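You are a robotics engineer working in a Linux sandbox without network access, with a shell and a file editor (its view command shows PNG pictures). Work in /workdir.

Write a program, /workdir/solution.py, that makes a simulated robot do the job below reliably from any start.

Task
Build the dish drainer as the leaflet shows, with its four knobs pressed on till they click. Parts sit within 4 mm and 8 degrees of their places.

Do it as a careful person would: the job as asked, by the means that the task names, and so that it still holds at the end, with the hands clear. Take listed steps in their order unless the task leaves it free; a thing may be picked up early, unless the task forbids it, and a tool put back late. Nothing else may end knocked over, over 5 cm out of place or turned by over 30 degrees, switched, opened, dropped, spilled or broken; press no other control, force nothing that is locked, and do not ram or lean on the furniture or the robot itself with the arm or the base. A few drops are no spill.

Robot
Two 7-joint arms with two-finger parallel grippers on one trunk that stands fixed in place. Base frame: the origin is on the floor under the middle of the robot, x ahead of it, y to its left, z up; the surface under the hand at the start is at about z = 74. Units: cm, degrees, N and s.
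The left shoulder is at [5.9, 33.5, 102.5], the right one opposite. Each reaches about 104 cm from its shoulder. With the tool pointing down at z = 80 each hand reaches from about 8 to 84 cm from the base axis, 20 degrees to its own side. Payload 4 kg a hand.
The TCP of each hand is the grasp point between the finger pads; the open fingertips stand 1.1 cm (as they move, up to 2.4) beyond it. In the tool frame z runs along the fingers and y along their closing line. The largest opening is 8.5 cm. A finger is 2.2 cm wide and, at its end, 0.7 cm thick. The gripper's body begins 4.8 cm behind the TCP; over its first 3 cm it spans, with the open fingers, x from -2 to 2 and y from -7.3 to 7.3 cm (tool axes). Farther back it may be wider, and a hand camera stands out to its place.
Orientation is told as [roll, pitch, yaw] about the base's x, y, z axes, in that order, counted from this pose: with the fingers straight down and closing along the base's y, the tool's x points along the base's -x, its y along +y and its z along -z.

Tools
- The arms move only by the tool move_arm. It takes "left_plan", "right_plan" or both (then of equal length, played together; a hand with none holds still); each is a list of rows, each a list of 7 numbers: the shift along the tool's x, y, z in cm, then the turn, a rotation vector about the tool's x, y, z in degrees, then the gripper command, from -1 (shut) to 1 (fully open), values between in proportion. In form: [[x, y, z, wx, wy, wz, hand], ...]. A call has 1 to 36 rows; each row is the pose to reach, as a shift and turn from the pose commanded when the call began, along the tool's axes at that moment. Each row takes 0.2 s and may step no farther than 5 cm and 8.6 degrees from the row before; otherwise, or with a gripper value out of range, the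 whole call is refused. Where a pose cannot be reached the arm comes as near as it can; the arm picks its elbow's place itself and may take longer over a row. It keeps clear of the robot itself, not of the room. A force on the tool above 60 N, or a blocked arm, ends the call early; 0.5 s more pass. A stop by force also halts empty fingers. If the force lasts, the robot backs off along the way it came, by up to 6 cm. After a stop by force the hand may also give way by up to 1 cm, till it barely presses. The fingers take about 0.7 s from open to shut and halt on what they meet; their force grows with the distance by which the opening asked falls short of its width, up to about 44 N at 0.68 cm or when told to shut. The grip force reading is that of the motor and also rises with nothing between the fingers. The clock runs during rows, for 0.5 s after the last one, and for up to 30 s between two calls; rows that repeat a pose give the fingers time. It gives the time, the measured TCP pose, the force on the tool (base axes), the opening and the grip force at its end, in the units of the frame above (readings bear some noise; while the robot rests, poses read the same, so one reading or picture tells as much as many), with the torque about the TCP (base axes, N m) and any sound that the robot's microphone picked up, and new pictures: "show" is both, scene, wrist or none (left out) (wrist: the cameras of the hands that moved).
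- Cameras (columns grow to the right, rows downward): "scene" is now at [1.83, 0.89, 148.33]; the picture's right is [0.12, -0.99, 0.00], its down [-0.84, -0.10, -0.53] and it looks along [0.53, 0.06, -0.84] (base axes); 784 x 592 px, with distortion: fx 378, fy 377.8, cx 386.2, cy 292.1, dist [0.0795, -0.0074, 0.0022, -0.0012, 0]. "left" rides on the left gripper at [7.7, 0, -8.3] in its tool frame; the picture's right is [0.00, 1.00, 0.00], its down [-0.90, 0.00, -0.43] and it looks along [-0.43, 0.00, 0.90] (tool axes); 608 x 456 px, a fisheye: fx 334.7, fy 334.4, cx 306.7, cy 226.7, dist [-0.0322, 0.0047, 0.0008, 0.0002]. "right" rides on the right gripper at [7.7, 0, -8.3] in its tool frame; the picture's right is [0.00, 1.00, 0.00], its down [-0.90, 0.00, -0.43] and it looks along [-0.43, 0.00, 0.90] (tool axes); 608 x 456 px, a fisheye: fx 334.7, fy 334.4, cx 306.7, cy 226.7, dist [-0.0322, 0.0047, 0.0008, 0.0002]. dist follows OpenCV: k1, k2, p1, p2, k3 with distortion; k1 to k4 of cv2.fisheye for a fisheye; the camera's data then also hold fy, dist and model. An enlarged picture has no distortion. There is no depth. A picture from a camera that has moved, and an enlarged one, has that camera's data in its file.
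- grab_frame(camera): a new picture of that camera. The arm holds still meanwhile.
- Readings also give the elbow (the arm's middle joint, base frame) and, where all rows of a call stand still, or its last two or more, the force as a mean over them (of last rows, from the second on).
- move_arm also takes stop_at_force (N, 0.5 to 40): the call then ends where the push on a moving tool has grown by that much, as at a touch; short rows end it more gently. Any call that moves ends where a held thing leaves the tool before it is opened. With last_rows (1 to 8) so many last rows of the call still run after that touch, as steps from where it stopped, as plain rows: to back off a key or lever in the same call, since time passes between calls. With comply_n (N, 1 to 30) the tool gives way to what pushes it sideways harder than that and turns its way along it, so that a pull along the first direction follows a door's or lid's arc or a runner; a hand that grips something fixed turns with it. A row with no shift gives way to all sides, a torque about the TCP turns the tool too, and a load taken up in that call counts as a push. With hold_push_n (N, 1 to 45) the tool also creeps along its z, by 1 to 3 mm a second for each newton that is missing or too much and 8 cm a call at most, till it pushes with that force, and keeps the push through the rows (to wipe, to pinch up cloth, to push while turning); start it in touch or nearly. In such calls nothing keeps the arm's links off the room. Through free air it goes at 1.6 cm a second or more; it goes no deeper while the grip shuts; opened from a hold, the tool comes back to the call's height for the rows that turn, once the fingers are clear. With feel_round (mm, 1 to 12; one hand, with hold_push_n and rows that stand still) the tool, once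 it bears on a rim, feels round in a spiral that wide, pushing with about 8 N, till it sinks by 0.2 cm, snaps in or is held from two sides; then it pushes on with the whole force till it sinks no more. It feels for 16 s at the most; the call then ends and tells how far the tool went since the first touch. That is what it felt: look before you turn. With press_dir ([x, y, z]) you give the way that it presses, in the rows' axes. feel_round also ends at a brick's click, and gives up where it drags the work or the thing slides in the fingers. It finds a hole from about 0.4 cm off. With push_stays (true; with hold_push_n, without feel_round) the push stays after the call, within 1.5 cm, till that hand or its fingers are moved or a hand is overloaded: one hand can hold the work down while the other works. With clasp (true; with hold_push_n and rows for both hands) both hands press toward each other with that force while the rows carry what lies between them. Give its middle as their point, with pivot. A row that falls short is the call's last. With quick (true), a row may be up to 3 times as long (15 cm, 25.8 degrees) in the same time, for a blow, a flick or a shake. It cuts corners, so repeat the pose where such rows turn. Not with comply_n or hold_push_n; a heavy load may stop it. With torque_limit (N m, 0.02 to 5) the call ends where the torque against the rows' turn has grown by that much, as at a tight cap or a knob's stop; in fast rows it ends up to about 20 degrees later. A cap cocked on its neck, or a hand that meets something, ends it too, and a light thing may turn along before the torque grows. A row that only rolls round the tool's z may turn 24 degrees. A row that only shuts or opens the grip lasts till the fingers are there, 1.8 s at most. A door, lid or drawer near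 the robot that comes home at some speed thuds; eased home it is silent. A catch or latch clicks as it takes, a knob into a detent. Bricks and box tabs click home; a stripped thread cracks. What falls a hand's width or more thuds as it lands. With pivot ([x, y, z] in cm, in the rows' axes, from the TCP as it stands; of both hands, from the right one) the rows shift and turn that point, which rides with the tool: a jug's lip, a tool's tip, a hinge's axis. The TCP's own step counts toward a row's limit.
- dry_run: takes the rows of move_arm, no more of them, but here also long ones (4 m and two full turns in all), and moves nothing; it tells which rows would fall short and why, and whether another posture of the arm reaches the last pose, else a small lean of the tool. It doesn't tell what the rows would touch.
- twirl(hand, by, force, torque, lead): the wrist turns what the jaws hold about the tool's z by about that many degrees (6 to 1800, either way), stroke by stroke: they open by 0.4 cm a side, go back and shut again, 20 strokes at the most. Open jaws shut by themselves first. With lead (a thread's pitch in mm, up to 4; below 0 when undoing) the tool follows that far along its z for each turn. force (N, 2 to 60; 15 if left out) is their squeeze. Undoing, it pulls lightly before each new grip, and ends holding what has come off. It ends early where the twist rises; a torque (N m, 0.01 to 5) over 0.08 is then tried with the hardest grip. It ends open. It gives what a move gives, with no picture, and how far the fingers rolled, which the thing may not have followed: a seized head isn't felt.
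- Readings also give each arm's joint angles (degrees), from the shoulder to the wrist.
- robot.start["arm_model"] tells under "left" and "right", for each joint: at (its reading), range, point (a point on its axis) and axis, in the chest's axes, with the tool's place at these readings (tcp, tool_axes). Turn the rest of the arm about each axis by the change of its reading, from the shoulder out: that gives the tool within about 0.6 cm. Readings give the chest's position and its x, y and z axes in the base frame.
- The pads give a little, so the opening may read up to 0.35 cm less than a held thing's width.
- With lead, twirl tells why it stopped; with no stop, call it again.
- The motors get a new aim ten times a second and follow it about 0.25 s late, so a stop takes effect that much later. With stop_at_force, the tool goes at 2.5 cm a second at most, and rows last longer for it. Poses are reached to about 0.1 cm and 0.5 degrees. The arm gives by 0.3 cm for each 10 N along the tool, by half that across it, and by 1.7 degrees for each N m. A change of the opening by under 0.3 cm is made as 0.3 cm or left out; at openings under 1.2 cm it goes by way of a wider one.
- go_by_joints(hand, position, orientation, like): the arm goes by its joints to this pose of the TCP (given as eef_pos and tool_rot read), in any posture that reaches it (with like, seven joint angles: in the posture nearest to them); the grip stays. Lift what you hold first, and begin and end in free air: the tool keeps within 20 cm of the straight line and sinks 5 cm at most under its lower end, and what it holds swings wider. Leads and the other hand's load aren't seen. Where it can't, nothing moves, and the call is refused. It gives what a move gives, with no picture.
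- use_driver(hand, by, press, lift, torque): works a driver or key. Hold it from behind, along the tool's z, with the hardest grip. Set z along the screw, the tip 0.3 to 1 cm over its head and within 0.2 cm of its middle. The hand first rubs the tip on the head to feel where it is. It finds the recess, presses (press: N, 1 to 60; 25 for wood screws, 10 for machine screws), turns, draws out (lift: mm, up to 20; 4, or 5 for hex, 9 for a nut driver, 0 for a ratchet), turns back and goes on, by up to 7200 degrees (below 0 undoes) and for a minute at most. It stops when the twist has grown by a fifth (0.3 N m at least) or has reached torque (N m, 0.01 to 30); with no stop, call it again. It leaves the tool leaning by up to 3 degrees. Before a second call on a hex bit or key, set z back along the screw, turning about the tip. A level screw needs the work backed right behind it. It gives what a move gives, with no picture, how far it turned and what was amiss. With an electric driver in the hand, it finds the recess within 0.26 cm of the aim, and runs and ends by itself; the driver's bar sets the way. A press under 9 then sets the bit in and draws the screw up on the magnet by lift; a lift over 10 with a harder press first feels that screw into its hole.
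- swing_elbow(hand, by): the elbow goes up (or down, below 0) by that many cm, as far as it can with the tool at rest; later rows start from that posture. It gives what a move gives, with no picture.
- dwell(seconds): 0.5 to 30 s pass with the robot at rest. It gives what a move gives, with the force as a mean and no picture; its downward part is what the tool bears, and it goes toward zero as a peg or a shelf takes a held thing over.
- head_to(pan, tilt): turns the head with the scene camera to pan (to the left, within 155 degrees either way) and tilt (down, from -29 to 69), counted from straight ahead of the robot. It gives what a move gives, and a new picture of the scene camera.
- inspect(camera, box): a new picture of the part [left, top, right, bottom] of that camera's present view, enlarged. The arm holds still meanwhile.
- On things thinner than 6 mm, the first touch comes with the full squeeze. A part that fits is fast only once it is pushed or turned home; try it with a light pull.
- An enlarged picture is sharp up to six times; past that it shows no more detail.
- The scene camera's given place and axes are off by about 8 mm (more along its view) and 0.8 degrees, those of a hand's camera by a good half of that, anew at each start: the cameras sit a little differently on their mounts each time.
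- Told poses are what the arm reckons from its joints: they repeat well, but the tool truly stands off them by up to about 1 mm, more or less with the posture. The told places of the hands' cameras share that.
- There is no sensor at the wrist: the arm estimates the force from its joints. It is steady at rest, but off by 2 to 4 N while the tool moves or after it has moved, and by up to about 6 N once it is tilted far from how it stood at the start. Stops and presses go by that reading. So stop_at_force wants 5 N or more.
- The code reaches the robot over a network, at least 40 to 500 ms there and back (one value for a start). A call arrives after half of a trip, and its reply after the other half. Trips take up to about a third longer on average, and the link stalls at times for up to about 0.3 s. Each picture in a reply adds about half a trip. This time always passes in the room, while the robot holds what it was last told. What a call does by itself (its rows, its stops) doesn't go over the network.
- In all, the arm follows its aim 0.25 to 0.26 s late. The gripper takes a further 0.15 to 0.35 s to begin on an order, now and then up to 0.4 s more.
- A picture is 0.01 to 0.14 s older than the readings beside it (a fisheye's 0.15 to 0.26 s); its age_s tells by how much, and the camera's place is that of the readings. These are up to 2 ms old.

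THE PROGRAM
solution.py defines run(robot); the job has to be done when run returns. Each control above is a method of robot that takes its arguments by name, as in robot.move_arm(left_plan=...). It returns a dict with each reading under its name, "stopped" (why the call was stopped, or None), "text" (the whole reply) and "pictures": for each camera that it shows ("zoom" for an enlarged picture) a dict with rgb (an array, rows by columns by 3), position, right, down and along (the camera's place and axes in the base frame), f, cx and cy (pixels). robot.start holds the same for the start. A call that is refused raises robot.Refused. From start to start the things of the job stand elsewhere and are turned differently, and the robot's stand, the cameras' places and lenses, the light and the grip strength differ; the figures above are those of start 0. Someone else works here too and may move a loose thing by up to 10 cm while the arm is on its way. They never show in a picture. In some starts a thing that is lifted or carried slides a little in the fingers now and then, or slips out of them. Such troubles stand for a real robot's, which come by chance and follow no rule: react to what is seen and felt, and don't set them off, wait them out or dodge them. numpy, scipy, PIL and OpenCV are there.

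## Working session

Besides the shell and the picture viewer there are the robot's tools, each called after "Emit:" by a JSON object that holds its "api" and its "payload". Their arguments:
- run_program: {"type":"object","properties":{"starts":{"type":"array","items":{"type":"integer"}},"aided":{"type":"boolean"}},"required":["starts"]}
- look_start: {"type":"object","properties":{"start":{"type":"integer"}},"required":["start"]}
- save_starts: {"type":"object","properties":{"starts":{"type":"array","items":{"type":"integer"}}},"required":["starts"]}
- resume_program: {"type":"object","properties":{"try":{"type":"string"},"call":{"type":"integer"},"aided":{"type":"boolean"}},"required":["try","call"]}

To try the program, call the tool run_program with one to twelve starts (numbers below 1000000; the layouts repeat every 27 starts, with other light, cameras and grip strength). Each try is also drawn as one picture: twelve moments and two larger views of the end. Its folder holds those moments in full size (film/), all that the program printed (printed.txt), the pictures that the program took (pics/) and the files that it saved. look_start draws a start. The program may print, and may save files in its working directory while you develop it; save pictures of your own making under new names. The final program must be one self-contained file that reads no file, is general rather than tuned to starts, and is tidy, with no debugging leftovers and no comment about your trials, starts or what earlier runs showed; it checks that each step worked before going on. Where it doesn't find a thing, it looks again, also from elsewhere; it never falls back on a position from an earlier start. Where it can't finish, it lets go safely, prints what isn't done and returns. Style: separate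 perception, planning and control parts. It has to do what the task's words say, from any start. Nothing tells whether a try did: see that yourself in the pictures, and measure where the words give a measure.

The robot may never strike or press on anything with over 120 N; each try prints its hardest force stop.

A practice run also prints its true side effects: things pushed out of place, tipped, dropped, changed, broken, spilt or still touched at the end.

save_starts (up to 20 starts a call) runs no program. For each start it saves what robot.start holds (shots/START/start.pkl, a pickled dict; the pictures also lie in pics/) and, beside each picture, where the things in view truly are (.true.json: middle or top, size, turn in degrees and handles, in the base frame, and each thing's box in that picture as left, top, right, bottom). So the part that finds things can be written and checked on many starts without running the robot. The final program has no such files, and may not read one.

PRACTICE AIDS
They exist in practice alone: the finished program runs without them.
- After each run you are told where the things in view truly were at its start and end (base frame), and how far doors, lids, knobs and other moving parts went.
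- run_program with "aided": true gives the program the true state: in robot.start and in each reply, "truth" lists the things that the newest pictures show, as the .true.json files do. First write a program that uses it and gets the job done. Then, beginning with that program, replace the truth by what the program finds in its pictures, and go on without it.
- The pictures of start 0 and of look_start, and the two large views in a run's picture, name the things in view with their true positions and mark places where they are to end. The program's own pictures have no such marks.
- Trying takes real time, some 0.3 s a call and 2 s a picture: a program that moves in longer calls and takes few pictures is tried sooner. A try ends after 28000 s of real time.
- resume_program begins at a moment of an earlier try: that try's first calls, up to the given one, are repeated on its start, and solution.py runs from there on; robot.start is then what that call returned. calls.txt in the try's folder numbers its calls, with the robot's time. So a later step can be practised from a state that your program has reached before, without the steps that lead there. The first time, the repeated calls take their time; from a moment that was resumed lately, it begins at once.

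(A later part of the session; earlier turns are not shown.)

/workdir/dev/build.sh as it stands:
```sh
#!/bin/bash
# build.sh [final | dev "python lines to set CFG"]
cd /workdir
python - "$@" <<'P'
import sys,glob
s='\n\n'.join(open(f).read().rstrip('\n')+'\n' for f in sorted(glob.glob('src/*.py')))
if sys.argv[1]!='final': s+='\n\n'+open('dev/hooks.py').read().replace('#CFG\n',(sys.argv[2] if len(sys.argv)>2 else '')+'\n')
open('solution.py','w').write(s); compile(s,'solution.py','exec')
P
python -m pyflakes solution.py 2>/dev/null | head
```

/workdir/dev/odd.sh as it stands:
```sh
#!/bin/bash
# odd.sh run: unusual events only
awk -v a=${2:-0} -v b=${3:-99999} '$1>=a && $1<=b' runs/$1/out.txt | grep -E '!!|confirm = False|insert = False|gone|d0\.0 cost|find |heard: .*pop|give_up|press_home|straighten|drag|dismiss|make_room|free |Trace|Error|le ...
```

```bash
cd /workdir; grep -v locate runs/023_start110/out.txt | sed -E 's/ +/ /g' | cut -c1-170 | head -50
```

```text
 463 15 free post [35.07 -2.64 74.73] tilt 90.0 [err [ 0.07 -0.04 -0.07] t90]
 463 26 drag post [35.07 -2.64 74.73] tilt 90.0 [err [ 0.07 -0.04 -0.07] t90]
 469 39 > move_arm {'stop_at_force': 6} [35.13, -3.72, 77.91] [-0.1, 0.0, 2.1] ["stopped in row 8 (left hand): the force on the tool changed by as much as was asked; the 
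 470 41 > move_arm {'hold_push_n': 7} [33.95, -3.68, 77.91] [-0.9, -2.0, 5.6] []
 472 45 drag = True
 478 52 examine post [35.07 -2.64 74.73] tilt 90.0 [err [ 0.67 -0.24 -0.07] t90]
 478 52 sight post [35.07 -2.64 74.73] post [35.07 -2.64 74.73] tilt 90.0 [err [ 0.67 -0.24 -0.07] t90]
 490 70 sight = S([34.41 -7.41 74.73] up [-1. 0.08 -0. ] sup 0.80 ev 182 seen 3.1)
 490 70 examine = post [34.44 -2.41 74.73] tilt 90.0 [err [ 0.04 -0.01 -0.07] t90]
 491 79 free post [34.44 -2.41 74.73] tilt 90.0 [err [ 0.04 -0.01 -0.07] t90]
 491 86 carry Leg(post [34.44 -2.41 74.73] tilt 90.0 [err [ 0.04 -0.01 -0.07] t90] right grip M0.8 tilt 0/0 -> [ 32.93 -18.75 75.92] d0.0 cost 8.0)
 495 95 confirm = True post [34.49 -2.42 74.72] tilt 90.0 [err [ 0.09 -0.02 -0.08] t90] post [ 0.04 -0. -0.01 -0.05 0. -0.08] sup 0.78 seen 1.8
 499 99 confirm = True post [34.48 -2.43 74.73] tilt 90.1 [err [ 0.08 -0.03 -0.07] t90] post [-0.01 -0.02 0.01 -0.1 0. 0.05] sup 0.83 seen 1.2
 501 101 take = width 0.97
 506 108 measure_in_hand = post [ 37.86 -18.73 77.02] tilt 89.7 [err [ 0.06 -0.03 -0.08] t90] post [-0.01 0.01 -0. 0. 0.38 -0.09] sup 0.48 seen 1.1
 508 110 > move_arm {'stop_at_force': 8} [42.52, -18.77, 77.66] [-1.8, 0.1, 1.3] ["stopped in row 4 (right hand): the force on the tool changed by as much as was asked; t
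 508 110 insert = True off [ 0.02 -0.05 -0.02] click False
 512 113 confirm = True post [ 37.96 -18.91 75.97] tilt 88.3 [err [ 0.06 -0.11 -0.03] t90] post [ 0.01 -0.12 0.07 0. -1.29 1. ] sup 0.52 seen 1.8
 516 119 carry Leg(post [ 37.96 -18.91 75.92] tilt 90.0 [err [ 0.06 -0.11 -0.08] t90] right grip 13 tilt 45/45 -> [38.21 -5.76 75.54] d2.2 cost 8.6)
 520 123 confirm = False post [ 37.96 -18.91 75.92] tilt 90.0 [err [-3.44 3.59 -0.08] t90] post [-0.07 -0.24 0. -0. 0.01 0.05] sup 0.09 seen 1.9
 520 123 carry !! Mishap the post is not where it was
 524 129 examine post [ 37.96 -18.91 75.92] tilt 90.0 [err [-3.44 3.59 -0.08] t90]
 524 129 sight post [ 37.96 -18.91 75.92] post [ 37.96 -18.91 75.92] tilt 90.0 [err [-3.44 3.59 -0.08] t90]
 532 162 sight = S([ 36.41 -21.74 75.93] up [-1. 0.09 -0. ] sup 0.62 ev 109 seen 3.1)
 532 162 examine = post [ 41.35 -22.49 75.93] tilt 90.0 [err [-0.05 0.01 -0.07] t90]
 536 174 carry Leg(post [ 41.35 -22.49 75.93] tilt 90.0 [err [-0.05 0.01 -0.07] t90] left grip 20 tilt 30/30 -> [33.04 -5.54 74.72] d0.0 cost 16.1)
 544 183 confirm = True post [ 41.39 -22.43 75.95] tilt 90.0 [err [-0.01 0.07 -0.05] t90] post [0.04 0.05 0.01 0.01 0.04 0.03] sup 0.69 seen 0.9
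 548 187 confirm = True post [ 41.48 -22.49 75.96] tilt 90.3 [err [ 0.08 0.01 -0.04] t90] post [ 0.09 -0.06 0.01 0.04 0.26 -0.06] sup 0.72 seen 0.9
 550 189 take = width 1.56
 557 198 measure_in_hand = post [29.42 -1.96 75.85] tilt 90.2 [err [-0.18 0.04 -0.05] t90] post [-0.02 0.04 0.03 0.08 -0.04 0.13] sup 0.69 seen 1.9
 559 200 > move_arm {'stop_at_force': 8} [30.79, -3.23, 76.74] [-1.1, -0.5, 2.2] ["stopped in row 4 (left hand): the force on the tool changed by as much as was asked; th
 559 200 insert = True off [ 0.02 -0.02 0.05] click False
 563 203 confirm = True post [29.59 -2.08 74.67] tilt 90.4 [err [-0.11 0.02 -0.13] t90] post [ 0.07 -0.06 -0.11 -0.17 -0.17 0.29] sup 0.83 seen 2.0
 569 209 carry Leg(post [29.59 -2.08 74.72] tilt 90.0 [err [-0.11 0.02 -0.08] t90] right grip 13 tilt 45/45 -> [38.21 -5.76 75.54] d2.2 cost 8.4)
 577 217 confirm = True post [29.77 -2.09 74.71] tilt 89.8 [err [ 0.07 0.01 -0.09] t90] post [ 0.18 -0.01 -0.01 0.17 0.17 -0. ] sup 0.85 seen 1.6
 581 221 confirm = True post [29.77 -2.09 74.72] tilt 89.9 [err [ 0.07 0.01 -0.08] t90] post [ 0.01 -0. 0.01 -0.07 -0.08 0.01] sup 0.88 seen 1.4
 583 223 take = width 1.56
 588 230 measure_in_hand = post [38.18 -5.69 83.92] tilt 0.8 [err [-0.02 0.01 -0.08] t1] post [-0.04 0.02 0.04 -0.05 -0.59 -0.05] sup 0.66 seen 2.5 | board [ 0.02 0.02 0.
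 590 233 > move_arm {'stop_at_force': 8} [39.05, -7.32, 81.71] [-3.9, 1.6, 0.2] ["stopped in row 13 (right hand): the force on the tool changed by as much as was asked; t
 590 233 insert = True off [ 0.03 -0.02 -0.03] click False
 594 237 confirm = True post [38.23 -5.85 80.59] tilt 0.1 [err [ 0.03 -0.05 -0.01] t0] placed post [-0.02 -0.09 0.08 -0.24 0.09 0. ] sup 0.80 seen 1.6
 598 241 END
```

```bash
cd /workdir; for r in 132 115; do ls runs/021_start$r/d/s*.pkl | sed 's/.*\/s//; s/.pkl//' | sort -n | awk '$1>590 && $1<690' | tr '\n' ' '; echo; done; dev/odd.sh 021_start115 590 680 | cut -c1-140; dev/build.sh dev "CFG.update(state=('021_start132',659))"
```

```text
605 636 659 676 683 
604 614 632 639 658 665 684 
 592 1269 !! DROP at [44.81 17.03 89.24] 0.77
 604 1297 find knob [44.83 17.05 76.61]
 615 1368 free knob [44.77 17.06 76.51] [err [9.17 6.86 1.61] t0]
 615 1385 carry Leg(knob [44.77 17.06 76.51] [err [9.17 6.86 1.61] t0] right grip M6.5 tilt 60/30 -> [ 36.32 -23.08 76.29] d0.0 cost 16.1)
 631 1429 confirm = False knob [44.75 17.01 76.5 ] [err [9.15 6.81 1.6 ] t0] knob [0. 0. 0. 0. 0. 0.] sup 0.00 seen 0.0
 632 1430 carry !! Mishap the knob is not where it was
 645 1462 free knob [44.87 17.06 76.51] [err [9.27 6.86 1.61] t0]
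 645 1478 carry Leg(knob [44.87 17.06 76.51] [err [9.27 6.86 1.61] t0] right grip M6.5 tilt 60/30 -> [ 36.32 -23.08 76.29] d0.0 cost 16.1)
 657 1511 confirm = False knob [44.75 17.02 76.49] [err [9.15 6.82 1.59] t0] knob [0. 0. 0. 0. 0. 0.] sup 0.00 seen 0.0
 658 1512 carry !! Mishap the knob is not where it was
 671 1544 free knob [44.88 17.06 76.51] [err [9.28 6.86 1.61] t0]
 671 1560 carry Leg(knob [44.88 17.06 76.51] [err [9.28 6.86 1.61] t0] right grip M6.5 tilt 60/30 -> [ 36.32 -23.08 76.29] d0.0 cost 16.1)
```

Emit:
{"api": "resume_program", "payload": {"try": "021_start132", "call": 659, "aided": true}}

```text
start 132: the program ran to its end; ended at 1228 s after 226 calls; force stops 0; side effects: none; picture: runs/024_start132/film.png
truly, at the start (base frame, cm): drip board middle [54.8, 8.6, 75.9], turned -87.0 degrees; plate hoop middle [48.1, 51.7, 79.3], turned -93.0 degrees; plate hoop middle [47.9, 47.2, 79.3], turned -93.0 degrees; plate hoop middle [47.6, 42.7, 79.3], turned -93.0 degrees; plate hoop middle [47.4, 38.2, 79.3], turned -93.0 degrees; plate hoop middle [47.2, 33.7, 79.3], turned -93.0 degrees; cutlery cup middle [58.2, 51.8, 79.4], turned 85.0 degrees; cutlery cup middle [59.5, 31.9, 79.4], turned -156.0 degrees; corner post middle [44.4, -13.5, 80.2], turned -90.0 degrees; corner post middle [51.4, -13.5, 80.2], turned -90.0 degrees; corner post middle [58.4, -13.5, 80.2], turned -90.0 degrees; corner post middle [65.4, -13.5, 80.2], turned -90.0 degrees; side rail middle [54.9, -26.0, 76.5], turned 0.0 degrees; side rail middle [54.9, -31.8, 76.5], turned 0.0 degrees; post knob middle [74.3, -16.0, 74.9], turned -111.0 degrees; post knob middle [39.1, -17.4, 76.1], turned -70.0 degrees
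truly, at the end (base frame, cm): drip board middle [54.8, 8.6, 75.9], turned -87.0 degrees; plate hoop middle [54.2, 20.4, 79.7], turned -87.0 degrees; plate hoop middle [54.3, 17.2, 79.7], turned -87.0 degrees; plate hoop middle [54.4, 14.0, 79.7], turned -87.0 degrees; plate hoop middle [54.7, 10.8, 79.7], turned -86.0 degrees; plate hoop middle [54.8, 7.5, 79.7], turned -87.0 degrees; cutlery cup middle [51.6, 0.2, 79.8], turned 20.0 degrees; cutlery cup middle [58.8, 0.5, 79.8], turned 172.0 degrees; corner post middle [44.9, 21.9, 80.6], turned -72.0 degrees; corner post middle [63.2, 22.9, 80.6], turned -58.0 degrees; corner post middle [46.3, -5.6, 80.6], turned -73.0 degrees; corner post middle [64.6, -4.7, 80.6], turned -88.0 degrees; side rail middle [63.9, 9.1, 83.9], turned -87.0 degrees; side rail middle [45.6, 8.1, 83.9], turned 93.0 degrees; post knob middle [46.3, -5.6, 85.3], turned -53.0 degrees; post knob middle [63.2, 22.8, 85.3], turned -37.0 degrees
The drainer is built, and its four knobs have clicked.
calls 885 secs 442
```

```bash
cd /workdir; dev/odd.sh 024_start132 | cut -c1-150; dev/build.sh dev "CFG.update(state=('021_start115',614))"
```

```text
 669 63 free knob [50.73 4.64 76.47] [err [-12.47 -18.26 -8.83] t0]
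 669 113 carry Leg(cup [51.62 0.11 79.82] [err [0.02 0.01 0.02] t0] placed left grip 0 tilt 0/0 -> [39.5 18. 73.97] d0.0 cost 4.5)
 693 151 free knob [50.73 4.64 76.47] [err [-12.47 -18.26 -8.83] t0]
 693 202 carry Leg(rail [45.62 8.12 83.87] [err [ 0.02 -0.08 -0.03] t0] placed right grip 0 tilt 0/0 -> [ 54.94 -25.93 75.97] d0.0 cost 5.2)
 716 238 free knob [50.73 4.64 76.47] [err [-12.47 -18.26 -8.83] t0]
 716 240 carry Leg(knob [50.73 4.64 76.47] [err [-12.47 -18.26 -8.83] t0] right grip 0 tilt 0/0 -> [ 61.95 -18.43 75.17] d0.0 cost 4.9)
```

Emit:
{"api": "resume_program", "payload": {"try": "021_start115", "call": 614, "aided": true}}

```text
start 115: the program ran to its end; ended at 1307 s after 208 calls; force stops 0; side effects: none; picture: runs/025_start115/film.png
truly, at the start (base frame, cm): drip board middle [50.9, 9.6, 75.9], turned -93.0 degrees; plate hoop middle [42.5, 50.9, 79.3], turned -91.0 degrees; plate hoop middle [42.4, 46.4, 79.3], turned -91.0 degrees; plate hoop middle [42.3, 41.9, 79.3], turned -91.0 degrees; plate hoop middle [42.2, 37.4, 79.3], turned -91.0 degrees; plate hoop middle [42.1, 32.9, 79.3], turned -91.0 degrees; cutlery cup middle [60.4, 53.4, 79.4], turned 180.0 degrees; cutlery cup middle [53.6, 33.9, 79.4], turned -63.0 degrees; corner post middle [39.4, -13.5, 80.2], turned -90.0 degrees; corner post middle [46.4, -13.5, 80.2], turned -90.0 degrees; corner post middle [53.4, -13.5, 80.2], turned -90.0 degrees; corner post middle [60.4, -13.5, 80.2], turned -90.0 degrees; side rail middle [49.9, -26.0, 76.5], turned 0.0 degrees; side rail middle [49.9, -31.8, 76.5], turned 0.0 degrees; post knob middle [43.5, -37.2, 74.9], turned -88.0 degrees; post knob middle [35.6, 10.2, 74.9], turned -92.0 degrees
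truly, at the end (base frame, cm): drip board middle [50.9, 9.6, 75.9], turned -93.0 degrees; plate hoop middle [51.7, 21.3, 79.7], turned -93.0 degrees; plate hoop middle [51.5, 18.1, 79.7], turned -93.0 degrees; plate hoop middle [51.2, 14.9, 79.7], turned -93.0 degrees; plate hoop middle [51.1, 11.8, 79.7], turned -93.0 degrees; plate hoop middle [50.8, 8.6, 79.7], turned -93.0 degrees; cutlery cup middle [46.9, 1.5, 79.8], turned 119.0 degrees; cutlery cup middle [54.0, 1.1, 79.8], turned -92.0 degrees; corner post middle [40.9, -3.6, 80.6], turned -93.0 degrees; corner post middle [42.5, 23.9, 80.6], turned -63.0 degrees; corner post middle [60.9, 22.8, 80.6], turned -64.0 degrees; corner post middle [59.3, -4.7, 80.6], turned -77.0 degrees; side rail middle [60.2, 9.2, 83.9], turned 87.0 degrees; side rail middle [41.7, 10.1, 83.9], turned 87.0 degrees; post knob middle [42.5, 23.8, 85.3], turned -100.0 degrees; post knob middle [59.3, -4.7, 85.3], turned -128.0 degrees
The drainer is built, and its four knobs have clicked.
calls 822 secs 396
```

```bash
cd /workdir; cp -r src /tmp/src_v6; dev/build.sh dev "CFG.update(drops={'hoop':.2,'cup':.3,'post':.25,'rail':.25,'knob':.25},seed=3)"
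```

```text
(no output)
```

Emit:
{"api": "run_program", "payload": {"starts": [137,138,139,141,142,147,149,151,154,157], "aided": true}}

```text
start 137: the program ran to its end; ended at 1229 s after 702 calls; force stops 0; side effects: none; picture: runs/026_start137/film.png
truly, at the start (base frame, cm): drip board middle [48.1, 7.6, 75.9], turned -93.0 degrees; plate hoop middle [37.7, 48.2, 79.3], turned -88.0 degrees; plate hoop middle [37.9, 43.7, 79.3], turned -88.0 degrees; plate hoop middle [38.1, 39.2, 79.3], turned -88.0 degrees; plate hoop middle [38.3, 34.7, 79.3], turned -88.0 degrees; plate hoop middle [38.5, 30.2, 79.3], turned -88.0 degrees; cutlery cup middle [32.7, 57.5, 78.2], turned 124.0 degrees; cutlery cup middle [53.8, 29.1, 79.4], turned 36.0 degrees; corner post middle [34.4, -13.8, 80.2], turned -91.0 degrees; corner post middle [41.4, -13.8, 80.2], turned -91.0 degrees; corner post middle [48.4, -13.9, 80.2], turned -91.0 degrees; corner post middle [55.4, -14.0, 80.2], turned -91.0 degrees; side rail middle [44.8, -26.4, 76.5], turned -1.0 degrees; side rail middle [44.8, -32.2, 76.5], turned -1.0 degrees; post knob middle [28.0, 10.8, 74.9], turned -25.0 degrees; post knob middle [43.3, -40.7, 74.9], turned 172.0 degrees
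truly, at the end (base frame, cm): drip board middle [48.1, 7.6, 75.9], turned -93.0 degrees; plate hoop middle [48.5, 19.4, 79.7], turned -93.0 degrees; plate hoop middle [48.5, 16.2, 79.7], turned -92.0 degrees; plate hoop middle [48.3, 13.0, 79.7], turned -92.0 degrees; plate hoop middle [48.1, 9.8, 79.7], turned -93.0 degrees; plate hoop middle [48.0, 6.6, 79.7], turned -92.0 degrees; cutlery cup middle [44.1, -0.6, 79.8], turned 57.0 degrees; cutlery cup middle [51.3, -0.8, 79.8], turned 9.0 degrees; corner post middle [38.2, -5.8, 80.6], turned -93.0 degrees; corner post middle [39.5, 21.8, 80.6], turned -79.0 degrees; corner post middle [57.9, 21.0, 80.6], turned -62.0 degrees; corner post middle [56.6, -6.6, 80.6], turned -80.0 degrees; side rail middle [57.2, 7.2, 83.9], turned 87.0 degrees; side rail middle [38.8, 8.0, 83.9], turned 87.0 degrees; post knob middle [38.2, -5.8, 85.3], turned -121.0 degrees; post knob middle [56.6, -6.6, 85.3], turned -163.0 degrees
The drainer is built, and its four knobs have clicked.
calls 702 secs 1633

start 138: the program ran to its end; ended at 1244 s after 802 calls; force stops 0; side effects: none; picture: runs/026_start138/film.png
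truly, at the start (base frame, cm): drip board middle [50.9, 4.2, 75.9], turned -96.0 degrees; plate hoop middle [43.6, 45.0, 79.3], turned -92.0 degrees; plate hoop middle [43.4, 40.5, 79.3], turned -92.0 degrees; plate hoop middle [43.2, 36.0, 79.3], turned -92.0 degrees; plate hoop middle [43.1, 31.5, 79.3], turned -92.0 degrees; plate hoop middle [42.9, 27.0, 79.3], turned -92.0 degrees; cutlery cup middle [56.2, 50.8, 78.2], turned -60.0 degrees; cutlery cup middle [53.8, 33.4, 79.4], turned 45.0 degrees; corner post middle [39.4, -18.5, 80.2], turned -90.0 degrees; corner post middle [46.4, -18.5, 80.2], turned -90.0 degrees; corner post middle [53.4, -18.5, 80.2], turned -90.0 degrees; corner post middle [60.4, -18.5, 80.2], turned -90.0 degrees; side rail middle [49.9, -31.0, 76.5], turned 0.0 degrees; side rail middle [49.9, -36.8, 76.5], turned 0.0 degrees; post knob middle [33.0, -11.9, 74.9], turned 44.0 degrees; post knob middle [68.2, -24.4, 74.9], turned -157.0 degrees
truly, at the end (base frame, cm): drip board middle [50.9, 4.2, 75.9], turned -96.0 degrees; plate hoop middle [52.1, 15.9, 79.7], turned -96.0 degrees; plate hoop middle [51.8, 12.7, 79.7], turned -96.0 degrees; plate hoop middle [51.5, 9.6, 79.7], turned -96.0 degrees; plate hoop middle [51.1, 6.3, 79.7], turned -96.0 degrees; plate hoop middle [50.8, 3.2, 79.7], turned -96.0 degrees; cutlery cup middle [46.6, -3.6, 79.8], turned -121.0 degrees; cutlery cup middle [53.6, -4.4, 79.8], turned 9.0 degrees; corner post middle [61.5, 17.0, 80.6], turned -64.0 degrees; corner post middle [40.4, -8.6, 80.6], turned 76.0 degrees; corner post middle [43.2, 18.8, 80.6], turned -51.0 degrees; corner post middle [58.7, -10.5, 80.6], turned -80.0 degrees; side rail middle [60.1, 3.3, 83.9], turned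 84.0 degrees; side rail middle [41.8, 5.1, 83.9], turned 84.0 degrees; post knob middle [61.5, 17.0, 85.3], turned 127.0 degrees; post knob middle [58.7, -10.4, 85.3], turned -126.0 degrees
The drainer is built, and its four knobs have clicked.
calls 802 secs 2098

start 139: the program ran to its end; ended at 1157 s after 746 calls; force stops 0; side effects: drainer knob on the floor; picture: runs/026_start139/film.png
truly, at the start (base frame, cm): drip board middle [49.8, -1.9, 75.9], turned -95.0 degrees; plate hoop middle [41.0, 39.9, 79.3], turned -96.0 degrees; plate hoop middle [40.6, 35.4, 79.3], turned -96.0 degrees; plate hoop middle [40.1, 31.0, 79.3], turned -96.0 degrees; plate hoop middle [39.6, 26.5, 79.3], turned -96.0 degrees; plate hoop middle [39.1, 22.0, 79.3], turned -96.0 degrees; cutlery cup middle [40.1, 46.7, 78.2], turned -19.0 degrees; cutlery cup middle [57.9, 37.9, 79.4], turned -49.0 degrees; corner post middle [39.4, -23.5, 80.2], turned -90.0 degrees; corner post middle [46.4, -23.5, 80.2], turned -90.0 degrees; corner post middle [53.4, -23.5, 80.2], turned -90.0 degrees; corner post middle [60.4, -23.5, 80.2], turned -90.0 degrees; side rail middle [49.9, -36.0, 76.5], turned 0.0 degrees; side rail middle [49.9, -41.8, 76.5], turned 0.0 degrees; post knob middle [32.6, -2.6, 74.9], turned -168.0 degrees; post knob middle [34.0, -25.2, 76.1], turned 36.0 degrees
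truly, at the end (base frame, cm): drip board middle [49.8, -1.9, 75.9], turned -95.0 degrees; plate hoop middle [50.7, 9.8, 79.7], turned -94.0 degrees; plate hoop middle [50.4, 6.7, 79.7], turned -94.0 degrees; plate hoop middle [50.2, 3.4, 79.7], turned -95.0 degrees; plate hoop middle [50.0, 0.3, 79.7], turned -95.0 degrees; plate hoop middle [49.8, -2.9, 79.7], turned -95.0 degrees; cutlery cup middle [52.7, -10.5, 79.8], turned -64.0 degrees; cutlery cup middle [45.5, -9.9, 79.8], turned -59.0 degrees; corner post middle [60.0, 11.1, 80.6], turned -64.0 degrees; corner post middle [41.8, 12.6, 80.6], turned -49.0 degrees; corner post middle [39.5, -15.0, 80.6], turned -65.0 degrees; corner post middle [57.9, -16.4, 80.6], turned -95.0 degrees; side rail middle [58.9, -2.6, 83.9], turned 85.0 degrees; side rail middle [40.6, -1.2, 83.9], turned 85.0 degrees; post knob middle [60.0, 11.1, 85.3], turned -72.0 degrees; post knob middle [-14.6, -21.7, 0.9], turned 66.0 degrees
Not done: 3 x knob. Stopped because no knob is left in sight that a hand can take.
calls 746 secs 1577

start 141: the program ran to its end; ended at 1192 s after 748 calls; force stops 0; side effects: none; picture: runs/026_start141/film.png
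truly, at the start (base frame, cm): drip board middle [61.3, 8.5, 75.9], turned -88.0 degrees; plate hoop middle [51.9, 49.4, 79.3], turned -86.0 degrees; plate hoop middle [52.2, 44.9, 79.3], turned -86.0 degrees; plate hoop middle [52.5, 40.5, 79.3], turned -86.0 degrees; plate hoop middle [52.8, 36.0, 79.3], turned -86.0 degrees; plate hoop middle [53.1, 31.5, 79.3], turned -86.0 degrees; cutlery cup middle [70.3, 52.4, 79.4], turned 100.0 degrees; cutlery cup middle [66.3, 30.2, 79.4], turned 74.0 degrees; corner post middle [49.0, -13.4, 80.2], turned -90.0 degrees; corner post middle [56.0, -13.4, 80.2], turned -90.0 degrees; corner post middle [63.0, -13.3, 80.2], turned -90.0 degrees; corner post middle [70.0, -13.3, 80.2], turned -90.0 degrees; side rail middle [59.6, -25.8, 76.5], turned 0.0 degrees; side rail middle [59.7, -31.6, 76.5], turned 0.0 degrees; post knob middle [44.5, -1.6, 74.9], turned -39.0 degrees; post knob middle [46.0, 6.8, 74.9], turned -115.0 degrees
truly, at the end (base frame, cm): drip board middle [61.3, 8.5, 75.9], turned -88.0 degrees; plate hoop middle [61.1, 20.3, 79.7], turned -88.0 degrees; plate hoop middle [61.1, 17.1, 79.7], turned -88.0 degrees; plate hoop middle [61.2, 13.9, 79.7], turned -88.0 degrees; plate hoop middle [61.3, 10.7, 79.7], turned -88.0 degrees; plate hoop middle [61.4, 7.6, 79.7], turned -88.0 degrees; cutlery cup middle [57.9, 0.2, 79.8], turned -97.0 degrees; cutlery cup middle [65.2, 0.3, 79.8], turned 61.0 degrees; corner post middle [70.1, 22.6, 80.6], turned -43.0 degrees; corner post middle [51.7, 22.1, 80.6], turned -71.0 degrees; corner post middle [52.5, -5.5, 80.6], turned -76.0 degrees; corner post middle [70.9, -5.0, 80.6], turned -90.0 degrees; side rail middle [70.5, 8.8, 83.9], turned -88.0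 degrees; side rail middle [52.1, 8.4, 83.9], turned 92.0 degrees; post knob middle [70.1, 22.6, 85.3], turned 7.0 degrees; post knob middle [51.7, 22.1, 85.3], turned -4.0 degrees
The drainer is built, and its four knobs have clicked.
calls 748 secs 1634

start 142: the program ran to its end; ended at 1075 s after 706 calls; force stops 0; side effects: none; picture: runs/026_start142/film.png
truly, at the start (base frame, cm): drip board middle [50.9, 9.6, 75.9], turned -93.0 degrees; plate hoop middle [42.5, 50.9, 79.3], turned -91.0 degrees; plate hoop middle [42.4, 46.4, 79.3], turned -91.0 degrees; plate hoop middle [42.3, 41.9, 79.3], turned -91.0 degrees; plate hoop middle [42.2, 37.4, 79.3], turned -91.0 degrees; plate hoop middle [42.1, 32.9, 79.3], turned -91.0 degrees; cutlery cup middle [60.4, 53.4, 79.4], turned 180.0 degrees; cutlery cup middle [53.6, 33.9, 79.4], turned -63.0 degrees; corner post middle [39.4, -13.5, 80.2], turned -90.0 degrees; corner post middle [46.4, -13.5, 80.2], turned -90.0 degrees; corner post middle [53.4, -13.5, 80.2], turned -90.0 degrees; corner post middle [60.4, -13.5, 80.2], turned -90.0 degrees; side rail middle [49.9, -26.0, 76.5], turned 0.0 degrees; side rail middle [49.9, -31.8, 76.5], turned 0.0 degrees; post knob middle [43.5, -37.2, 74.9], turned -88.0 degrees; post knob middle [35.6, 10.2, 74.9], turned -92.0 degrees
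truly, at the end (base frame, cm): drip board middle [50.9, 9.6, 75.9], turned -93.0 degrees; plate hoop middle [51.6, 21.3, 79.7], turned -93.0 degrees; plate hoop middle [51.5, 18.1, 79.7], turned -93.0 degrees; plate hoop middle [51.3, 15.0, 79.7], turned -93.0 degrees; plate hoop middle [51.1, 12.2, 79.7], turned -93.0 degrees; plate hoop middle [50.8, 8.1, 79.7], turned -93.0 degrees; cutlery cup middle [46.9, 1.5, 79.8], turned 122.0 degrees; cutlery cup middle [54.1, 1.1, 79.8], turned -95.0 degrees; corner post middle [41.0, -3.7, 80.6], turned -93.0 degrees; corner post middle [42.6, 23.9, 80.6], turned -63.0 degrees; corner post middle [60.9, 22.8, 80.6], turned -65.0 degrees; corner post middle [59.3, -4.7, 80.6], turned -78.0 degrees; side rail middle [60.1, 9.0, 83.9], turned 87.0 degrees; side rail middle [41.7, 10.2, 83.9], turned 87.0 degrees; post knob middle [43.5, -37.2, 74.9], turned -88.0 degrees; post knob middle [35.6, 10.2, 74.9], turned -92.0 degrees
Not done: 4 x knob, 2 x setting a hoop upright. Stopped because no knob is left in sight that a hand can take.
calls 706 secs 2274

start 147: the program ran to its end; ended at 943 s after 713 calls; force stops 0; side effects: none; picture: runs/026_start147/film.png
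truly, at the start (base frame, cm): drip board middle [53.3, 8.5, 75.9], turned -84.0 degrees; plate hoop middle [42.6, 49.2, 79.3], turned -90.0 degrees; plate hoop middle [42.6, 44.7, 79.3], turned -90.0 degrees; plate hoop middle [42.6, 40.2, 79.3], turned -90.0 degrees; plate hoop middle [42.6, 35.7, 79.3], turned -90.0 degrees; plate hoop middle [42.6, 31.2, 79.3], turned -90.0 degrees; cutlery cup middle [37.7, 56.5, 78.2], turned -175.0 degrees; cutlery cup middle [55.0, 32.4, 79.4], turned 77.0 degrees; corner post middle [39.4, -13.5, 80.2], turned -90.0 degrees; corner post middle [46.4, -13.5, 80.2], turned -90.0 degrees; corner post middle [53.4, -13.5, 80.2], turned -90.0 degrees; corner post middle [60.4, -13.5, 80.2], turned -90.0 degrees; side rail middle [49.9, -26.0, 76.5], turned 0.0 degrees; side rail middle [49.9, -31.8, 76.5], turned 0.0 degrees; post knob middle [36.9, 13.1, 74.9], turned 167.0 degrees; post knob middle [46.1, -38.7, 74.9], turned -61.0 degrees
truly, at the end (base frame, cm): drip board middle [53.3, 8.5, 75.9], turned -84.0 degrees; plate hoop middle [52.1, 20.2, 79.7], turned -84.0 degrees; plate hoop middle [52.4, 17.0, 79.7], turned -84.0 degrees; plate hoop middle [52.8, 13.8, 79.7], turned -84.0 degrees; plate hoop middle [53.1, 10.6, 79.7], turned -84.0 degrees; plate hoop middle [53.4, 7.5, 79.7], turned -84.0 degrees; cutlery cup middle [57.7, 0.6, 79.8], turned 140.0 degrees; cutlery cup middle [50.6, -0.2, 79.8], turned -29.0 degrees; corner post middle [45.5, -6.2, 80.6], turned -78.0 degrees; corner post middle [42.7, 21.3, 80.6], turned -68.0 degrees; corner post middle [61.1, 23.1, 80.6], turned -70.0 degrees; corner post middle [63.8, -4.4, 80.6], turned -85.0 degrees; side rail middle [62.5, 9.4, 83.9], turned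 -84.0 degrees; side rail middle [44.1, 7.5, 83.9], turned 96.0 degrees; post knob middle [61.1, 23.1, 85.3], turned 140.0 degrees; post knob middle [45.5, -6.2, 85.3], turned -32.0 degrees
The drainer is built, and its four knobs have clicked.
calls 713 secs 1412

start 149: the program ran to its end; ended at 2525 s after 1308 calls; force stops 0; side effects: none; picture: runs/026_start149/film.png
truly, at the start (base frame, cm): drip board middle [52.9, 10.2, 75.9], turned -87.0 degrees; plate hoop middle [39.4, 51.3, 79.3], turned -89.0 degrees; plate hoop middle [39.5, 46.8, 79.3], turned -89.0 degrees; plate hoop middle [39.6, 42.3, 79.3], turned -89.0 degrees; plate hoop middle [39.7, 37.8, 79.3], turned -89.0 degrees; plate hoop middle [39.9, 33.3, 79.3], turned -89.0 degrees; cutlery cup middle [56.9, 45.8, 79.4], turned -107.0 degrees; cutlery cup middle [32.6, 57.7, 78.2], turned 52.0 degrees; corner post middle [39.4, -13.5, 80.2], turned -90.0 degrees; corner post middle [46.4, -13.5, 80.2], turned -90.0 degrees; corner post middle [53.4, -13.5, 80.2], turned -90.0 degrees; corner post middle [60.4, -13.5, 80.2], turned -90.0 degrees; side rail middle [49.9, -26.0, 76.5], turned 0.0 degrees; side rail middle [49.9, -31.8, 76.5], turned 0.0 degrees; post knob middle [30.3, 4.1, 74.9], turned 129.0 degrees; post knob middle [55.0, -37.4, 74.9], turned -170.0 degrees
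truly, at the end (base frame, cm): drip board middle [52.9, 10.2, 75.9], turned -87.0 degrees; plate hoop middle [52.5, 18.7, 79.7], turned -87.0 degrees; plate hoop middle [52.7, 15.6, 79.7], turned -87.0 degrees; plate hoop middle [52.8, 12.3, 79.7], turned -87.0 degrees; plate hoop middle [52.9, 9.2, 79.7], turned -87.0 degrees; plate hoop middle [52.3, 21.9, 79.7], turned -87.0 degrees; cutlery cup middle [49.4, -6.8, 78.1], turned -175.0 degrees; cutlery cup middle [49.7, 1.7, 79.8], turned 1.0 degrees; corner post middle [42.9, 23.5, 80.6], turned -72.0 degrees; corner post middle [61.3, 24.4, 80.6], turned -57.0 degrees; corner post middle [82.6, -22.8, 75.7], turned -58.0 degrees; corner post middle [44.4, -4.1, 80.6], turned -72.0 degrees; side rail middle [66.6, -32.1, 76.5], turned -36.0 degrees; side rail middle [63.2, -36.8, 76.5], turned -36.0 degrees; post knob middle [30.3, 4.1, 74.9], turned 129.0 degrees; post knob middle [55.5, -41.9, 74.9], turned -176.0 degrees
Not done: 1 x cup, 1 x post, 2 x rail, 4 x knob. Stopped because too much has gone wrong.
calls 1308 secs 3966

start 151: the program ran to its end; ended at 1377 s after 800 calls; force stops 0; side effects: none; picture: runs/026_start151/film.png
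truly, at the start (base frame, cm): drip board middle [51.3, -5.6, 75.9], turned -92.0 degrees; plate hoop middle [41.3, 36.3, 79.3], turned -90.0 degrees; plate hoop middle [41.2, 31.8, 79.3], turned -90.0 degrees; plate hoop middle [41.2, 27.3, 79.3], turned -90.0 degrees; plate hoop middle [41.2, 22.8, 79.3], turned -90.0 degrees; plate hoop middle [41.1, 18.3, 79.3], turned -90.0 degrees; cutlery cup middle [55.2, 43.1, 78.8], turned 124.0 degrees; cutlery cup middle [41.2, 43.1, 78.8], turned -132.0 degrees; corner post middle [39.4, -28.5, 80.2], turned -90.0 degrees; corner post middle [46.4, -28.5, 80.2], turned -90.0 degrees; corner post middle [53.4, -28.5, 80.2], turned -90.0 degrees; corner post middle [60.4, -28.5, 80.2], turned -90.0 degrees; side rail middle [49.9, -41.0, 76.5], turned 0.0 degrees; side rail middle [49.9, -46.8, 76.5], turned 0.0 degrees; post knob middle [44.1, -54.2, 74.9], turned 70.0 degrees; post knob middle [31.8, -14.4, 74.9], turned 169.0 degrees
truly, at the end (base frame, cm): drip board middle [51.3, -5.6, 75.9], turned -92.0 degrees; plate hoop middle [51.7, 6.2, 79.7], turned -92.0 degrees; plate hoop middle [51.6, 3.1, 79.7], turned -92.0 degrees; plate hoop middle [51.5, -0.2, 79.7], turned -92.0 degrees; plate hoop middle [51.4, -3.4, 79.7], turned -92.0 degrees; plate hoop middle [51.3, -6.6, 79.7], turned -92.0 degrees; cutlery cup middle [54.6, -14.0, 79.8], turned 61.0 degrees; cutlery cup middle [47.5, -13.8, 79.8], turned 167.0 degrees; corner post middle [41.7, -19.0, 80.6], turned -79.0 degrees; corner post middle [42.6, 8.5, 80.6], turned -63.0 degrees; corner post middle [60.1, -19.6, 80.6], turned -104.0 degrees; corner post middle [61.0, 7.9, 80.6], turned -62.0 degrees; side rail middle [60.5, -5.8, 83.9],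 turned 88.0 degrees; side rail middle [42.1, -5.2, 83.9], turned 88.0 degrees; post knob middle [60.1, -19.6, 85.3], turned 96.0 degrees; post knob middle [41.7, -19.0, 85.3], turned 131.0 degrees
The drainer is built, and its four knobs have clicked.
calls 800 secs 2190

start 154: the program ran to its end; ended at 1012 s after 710 calls; force stops 0; side effects: none; picture: runs/026_start154/film.png
truly, at the start (base frame, cm): drip board middle [45.8, 4.1, 75.9], turned -97.0 degrees; plate hoop middle [39.1, 44.4, 79.3], turned -91.0 degrees; plate hoop middle [39.1, 39.9, 79.3], turned -91.0 degrees; plate hoop middle [39.0, 35.4, 79.3], turned -91.0 degrees; plate hoop middle [38.9, 30.9, 79.3], turned -91.0 degrees; plate hoop middle [38.8, 26.4, 79.3], turned -91.0 degrees; cutlery cup middle [55.8, 46.2, 79.4], turned -14.0 degrees; cutlery cup middle [37.4, 53.5, 78.2], turned 34.0 degrees; corner post middle [34.2, -18.8, 80.2], turned -90.0 degrees; corner post middle [41.2, -18.8, 80.2], turned -90.0 degrees; corner post middle [48.2, -18.9, 80.2], turned -90.0 degrees; corner post middle [55.2, -18.9, 80.2], turned -90.0 degrees; side rail middle [44.6, -31.4, 76.5], turned 0.0 degrees; side rail middle [44.6, -37.2, 76.5], turned 0.0 degrees; post knob middle [41.1, -25.4, 76.1], turned -19.0 degrees; post knob middle [28.2, -4.5, 74.9], turned 160.0 degrees
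truly, at the end (base frame, cm): drip board middle [45.8, 4.1, 75.9], turned -97.0 degrees; plate hoop middle [47.2, 15.8, 79.7], turned -96.0 degrees; plate hoop middle [46.8, 12.6, 79.7], turned -97.0 degrees; plate hoop middle [46.4, 9.4, 79.7], turned -96.0 degrees; plate hoop middle [46.1, 6.3, 79.7], turned -97.0 degrees; plate hoop middle [45.7, 3.1, 79.7], turned -96.0 degrees; cutlery cup middle [48.4, -4.6, 79.8], turned -60.0 degrees; cutlery cup middle [41.2, -3.8, 79.8], turned -29.0 degrees; corner post middle [38.3, 18.9, 80.6], turned -67.0 degrees; corner post middle [56.5, 16.7, 80.6], turned -71.0 degrees; corner post middle [53.3, -10.7, 80.6], turned -88.0 degrees; corner post middle [35.0, -8.5, 80.6], turned -55.0 degrees; side rail middle [54.9, 3.1, 83.9], turned 83.0 degrees; side rail middle [36.6, 5.2, 83.9], turned 83.0 degrees; post knob middle [35.0, -8.5, 85.3], turned -25.0 degrees; post knob middle [56.5, 16.7, 85.3], turned -93.0 degrees
The drainer is built, and its four knobs have clicked.
calls 710 secs 1735

start 157: the program ran to its end; ended at 6932 s after 2213 calls; force stops 0; side effects: none; picture: runs/026_start157/film.png
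truly, at the start (base frame, cm): drip board middle [51.2, -2.3, 75.9], turned -89.0 degrees; plate hoop middle [43.1, 40.2, 79.3], turned -91.0 degrees; plate hoop middle [43.0, 35.7, 79.3], turned -91.0 degrees; plate hoop middle [42.9, 31.2, 79.3], turned -91.0 degrees; plate hoop middle [42.8, 26.7, 79.3], turned -91.0 degrees; plate hoop middle [42.7, 22.2, 79.3], turned -91.0 degrees; cutlery cup middle [56.7, 40.6, 79.4], turned 40.0 degrees; cutlery cup middle [55.8, 20.2, 79.4], turned 64.0 degrees; corner post middle [39.4, -23.5, 80.2], turned -90.0 degrees; corner post middle [46.4, -23.5, 80.2], turned -90.0 degrees; corner post middle [53.4, -23.5, 80.2], turned -90.0 degrees; corner post middle [60.4, -23.5, 80.2], turned -90.0 degrees; side rail middle [49.9, -36.0, 76.5], turned 0.0 degrees; side rail middle [49.9, -41.8, 76.5], turned 0.0 degrees; post knob middle [36.8, -5.2, 74.9], turned -94.0 degrees; post knob middle [33.5, -11.1, 74.9], turned -156.0 degrees
truly, at the end (base frame, cm): drip board middle [51.2, -2.3, 75.9], turned -89.0 degrees; plate hoop middle [51.1, 9.5, 79.7], turned -89.0 degrees; plate hoop middle [51.1, 6.3, 79.7], turned -89.0 degrees; plate hoop middle [51.2, 3.1, 79.7], turned -89.0 degrees; plate hoop middle [51.3, -0.1, 79.7], turned -89.0 degrees; plate hoop middle [51.3, -3.3, 79.7], turned -89.0 degrees; cutlery cup middle [47.7, -10.6, 79.8], turned -2.0 degrees; cutlery cup middle [55.0, -10.5, 79.8], turned 46.0 degrees; corner post middle [48.2, -9.8, 80.9], turned -94.0 degrees; corner post middle [41.9, 11.5, 80.6], turned -60.0 degrees; corner post middle [60.3, 11.6, 80.6], turned -59.0 degrees; corner post middle [42.1, -16.2, 80.6], turned -74.0 degrees; side rail middle [49.9, -36.0, 76.5], turned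 0.0 degrees; side rail middle [49.9, -41.8, 76.5], turned 0.0 degrees; post knob middle [36.8, -5.2, 74.9], turned -94.0 degrees; post knob middle [33.5, -11.1, 74.9], turned -156.0 degrees
Not done: 1 x post, 2 x rail, 4 x knob. Stopped because too much has gone wrong.
calls 2213 secs 10756
```

```bash
cd /workdir; grep -c DROP runs/026_*/out.txt | tr '\n' ' '; echo; for r in 139 142; do echo == $r; W=140 dev/odd.sh 026_start$r | sed -E 's/\[err[^]]*\] t[0-9]+\]//' | tail -32; done
```

```text
runs/026_start137/out.txt:2 runs/026_start138/out.txt:5 runs/026_start139/out.txt:3 runs/026_start141/out.txt:2 runs/026_start142/out.txt:4 runs/026_start147/out.txt:3 runs/026_start149/out.txt:3 runs/026_start151/out.txt:3 runs/026_start154/out.txt:3 runs/026_start157/out.txt:3 
== 139
 213 420 !! DROP at [53.97 0.67 94.87] 0.63
 223 456 find cup [53.99 0.67 87.78]
 235 503 straighten hoop [50.34 4.03 79.55] tilt 8.0  placed
 249 536 straighten hoop [49.99 -0.27 79.55] tilt 8.0  placed
 287 637 carry Leg(cup [66.42 -2.48 76.75] tilt 90.0  left grip 8 tilt 33/60 -> [65.5 -2. 73.97] d0.0 cost 12.6
 509 1017 !! DROP at [ 46.42 -26.15 90.32] 0.46
 522 1040 find rail [ 46.37 -26.19 84.75]
 653 1341 !! DROP at [37.53 -7.97 90.29] 0.52
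 664 1360 find knob [37.54 -8. 76.49]
 741 1572 find !! Stuck no knob is left in sight that a hand can take
== 142
 89 134 find hoop [50.95 8.55 80.95]
 100 201 straighten hoop [50.86 7.97 79.56] tilt 8.0  placed
 127 242 !! DROP at [48.73 18.2 89.13] 0.63
 136 260 find hoop [48.83 18.19 79.66]
 334 1032 !! DROP at [ 53.54 -13.44 86.85] 0.06
 349 1055 find post [ 53.53 -13.41 81.77]
 496 1396 !! DROP at [ 49.96 -31.77 90.37] 0.18
 507 1415 find rail [ 49.86 -31.76 76.35]
 603 1606 !! DROP at [52.79 10.66 89.41] 0.74
 614 1631 find knob [52.83 10.63 84.6 ]
 629 1767 free knob [52.24 9.27 76.48] tilt 180.0 
 629 2091 drag knob [52.24 9.27 76.48] tilt 180.0 
 629 2091 drag = False
 629 2091 dismiss knob [52.24 9.27 76.48] tilt 180.0 
 629 2091 find knob [52.83 10.63 84.6 ]
 704 2271 find !! Stuck no knob is left in sight that a hand can take
```

```bash
cd /workdir; for r in 149; do echo == $r; W=150 dev/odd.sh 026_start$r | sed -E 's/\[err[^]]*\] t[0-9]+\]//' | head -48; done; echo; W=150 dev/odd.sh 026_start157 | sed -E 's/\[err[^]]*\] t[0-9]+\]//' | grep -A14 "DROP" | tail -18
```

```text
== 149
 83 113 !! DROP at [49.77 15.12 87.35] 0.62
 91 122 find hoop [49.7 15.1 79.68]
 105 306 carry Leg(hoop [49.77 19.73 76.1 ] tilt 90.0  left grip 49 tilt 0/0 -> [36.34 16.84 74.5 ] d0.0 cost 17.7)
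 235 541 give_up
 246 566 carry !! Mishap there is no free way for the hand
 257 599 examine = gone
 257 599 find hoop [33.22 13.64 74.5 ]
 280 669 carry !! Mishap there is no free way for the hand
 434 965 !! DROP at [ 53.35 -13.57 90.39] 0.09
 450 986 find post [ 53.33 -13.54 81.62]
 570 1683 carry Leg(post [71.59 4.02 80.24] tilt 134.4  right grip 19 tilt 28/30 -> [67.5 3. 74.79] d0.0 cost 15.0)
 580 1699 confirm = False post [71.66 4.01 80.25] tilt 134.3  post [ 0.01 -0.08 0.02 0.03 -0.03 0.04] sup 0.23 seen 1.4
 581 1700 carry !! Mishap the post is not where it was
 596 1842 free post [72.63 3.52 79.18] tilt 103.8 
 596 1849 carry Leg(post [72.63 3.52 79.18] tilt 103.8  left grip M2.9 tilt 33/0 -> [67.5 9. 74.79] d0.0 cost 8.6)
 609 1872 take !! Mishap the post could not be taken
 615 1880 free post [73.17 3.3 79.25] tilt 104.0 
 615 1892 carry Leg(post [73.17 3.3 79.25] tilt 104.0  right grip M4.4 tilt 33/0 -> [ 73.5 -21. 74.79] d0.0 cost 12.9)
 626 1971 free post [71.82 3.42 74.8 ] tilt 90.0 
 626 1979 drag post [71.82 3.42 74.8 ] tilt 90.0 
 626 1980 drag = False
 626 1980 dismiss post [71.82 3.42 74.8 ] tilt 90.0 
 626 1980 find post [73.17 3.3 79.25]
 680 2370 free post [71.87 -7.42 74.79] tilt 90.0 
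 680 2374 carry Leg(post [71.87 -7.42 74.79] tilt 90.0  right grip M6.5 tilt 45/45 -> [ 69.96 -37.54 74.79] d0.0 cost 15.2)
 697 2408 take !! Mishap the post could not be taken
 698 2409 free post [71.9 -7.39 74.8 ] tilt 90.0 
 698 2418 drag post [71.9 -7.39 74.8 ] tilt 90.0 
 698 2418 drag = False
 698 2418 dismiss post [71.9 -7.39 74.8 ] tilt 90.0 
 698 2418 find post [73.17 3.3 79.25]
 759 2682 free post [71.85 -6.01 74.8 ] tilt 90.0 
 759 2687 drag post [71.85 -6.01 74.8 ] tilt 90.0 
 759 2687 drag = False
 759 2687 dismiss post [71.85 -6.01 74.8 ] tilt 90.0 
 759 2687 find post [73.17 3.3 79.25]
 820 2910 free post [72. -6.22 75.66] tilt 91.9 
 820 2915 drag post [72. -6.22 75.66] tilt 91.9 
 820 2915 drag = False
 820 2915 dismiss post [72. -6.22 75.66] tilt 91.9 
 820 2915 find post [73.17 3.3 79.25]
 877 3162 free post [71.74 -6.3 77.01] tilt 93.0 
 877 3166 carry Leg(post [71.74 -6.3 77.01] tilt 93.0  left grip M2.9 tilt 60/0 -> [67.5 3. 74.79] d0.0 cost 10.4)
 885 3177 confirm = False post [71.74 -6.3 77.01] tilt 93.0  post [-0.18 -0.03 -0.01 -0.1 -0. 0.51] sup 0.25 seen 0.9
 885 3177 carry !! Mishap the post is not where it was
 891 3185 free post [71.74 -6.3 77.01] tilt 93.0 
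 891 3189 carry Leg(post [71.74 -6.3 77.01] tilt 93.0  right grip M4.4 tilt 45/0 -> [ 62.84 -23.5 75.99] d0.0 cost 10.7)
 912 3244 free post [71.94 -6.12 76.89] tilt 88.2 

 114 200 find hoop [47.98 9.97 79.67]
 254 855 !! DROP at [ 54.83 -10.41 85.17] 0.95
 266 880 find cup [ 54.86 -10.45 80.53]
 334 1069 !! DROP at [ 46.94 -10.7 93.65] 0.36
 348 1094 find post [ 46.9 -10.66 89.12]
 398 1792 free post [ 51.15 -18.51 75.71] tilt 90.7 
 423 1866 free post [ 51.15 -18.51 75.71] tilt 90.7 
 423 1900 carry Leg(cup [ 47.71 -10.58 79.84]  placed right grip 0 tilt 0/0 -> [ 49. -28.41 75.19] d0.0 cost 4.4)
 446 1937 free post [ 51.15 -18.51 75.71] tilt 90.7 
 446 1946 carry Leg(post [ 51.15 -18.51 75.71] tilt 90.7  right grip M4.4 tilt 1/15 -> [ 37. -33.47 75.97] d0.0 cost 9.0)
 457 1962 take !! Mishap the post could not be taken
 459 1965 free post [ 50.97 -18.62 75.74] tilt 90.6 
 459 1970 carry Leg(post [ 50.97 -18.62 75.74] tilt 90.6  right grip M4.4 tilt 1/0 -> [ 37. -33.47 75.97] d0.0 cost 9.0)
 552 2184 free post [ 53.79 -18.66 74.77] tilt 90.0 
 552 2199 drag post [ 53.79 -18.66 74.77] tilt 90.0 
 552 2199 drag = False
 552 2199 dismiss post [ 53.79 -18.66 74.77] tilt 90.0 
 552 2199 find post [ 50.97 -18.62 75.74]
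```

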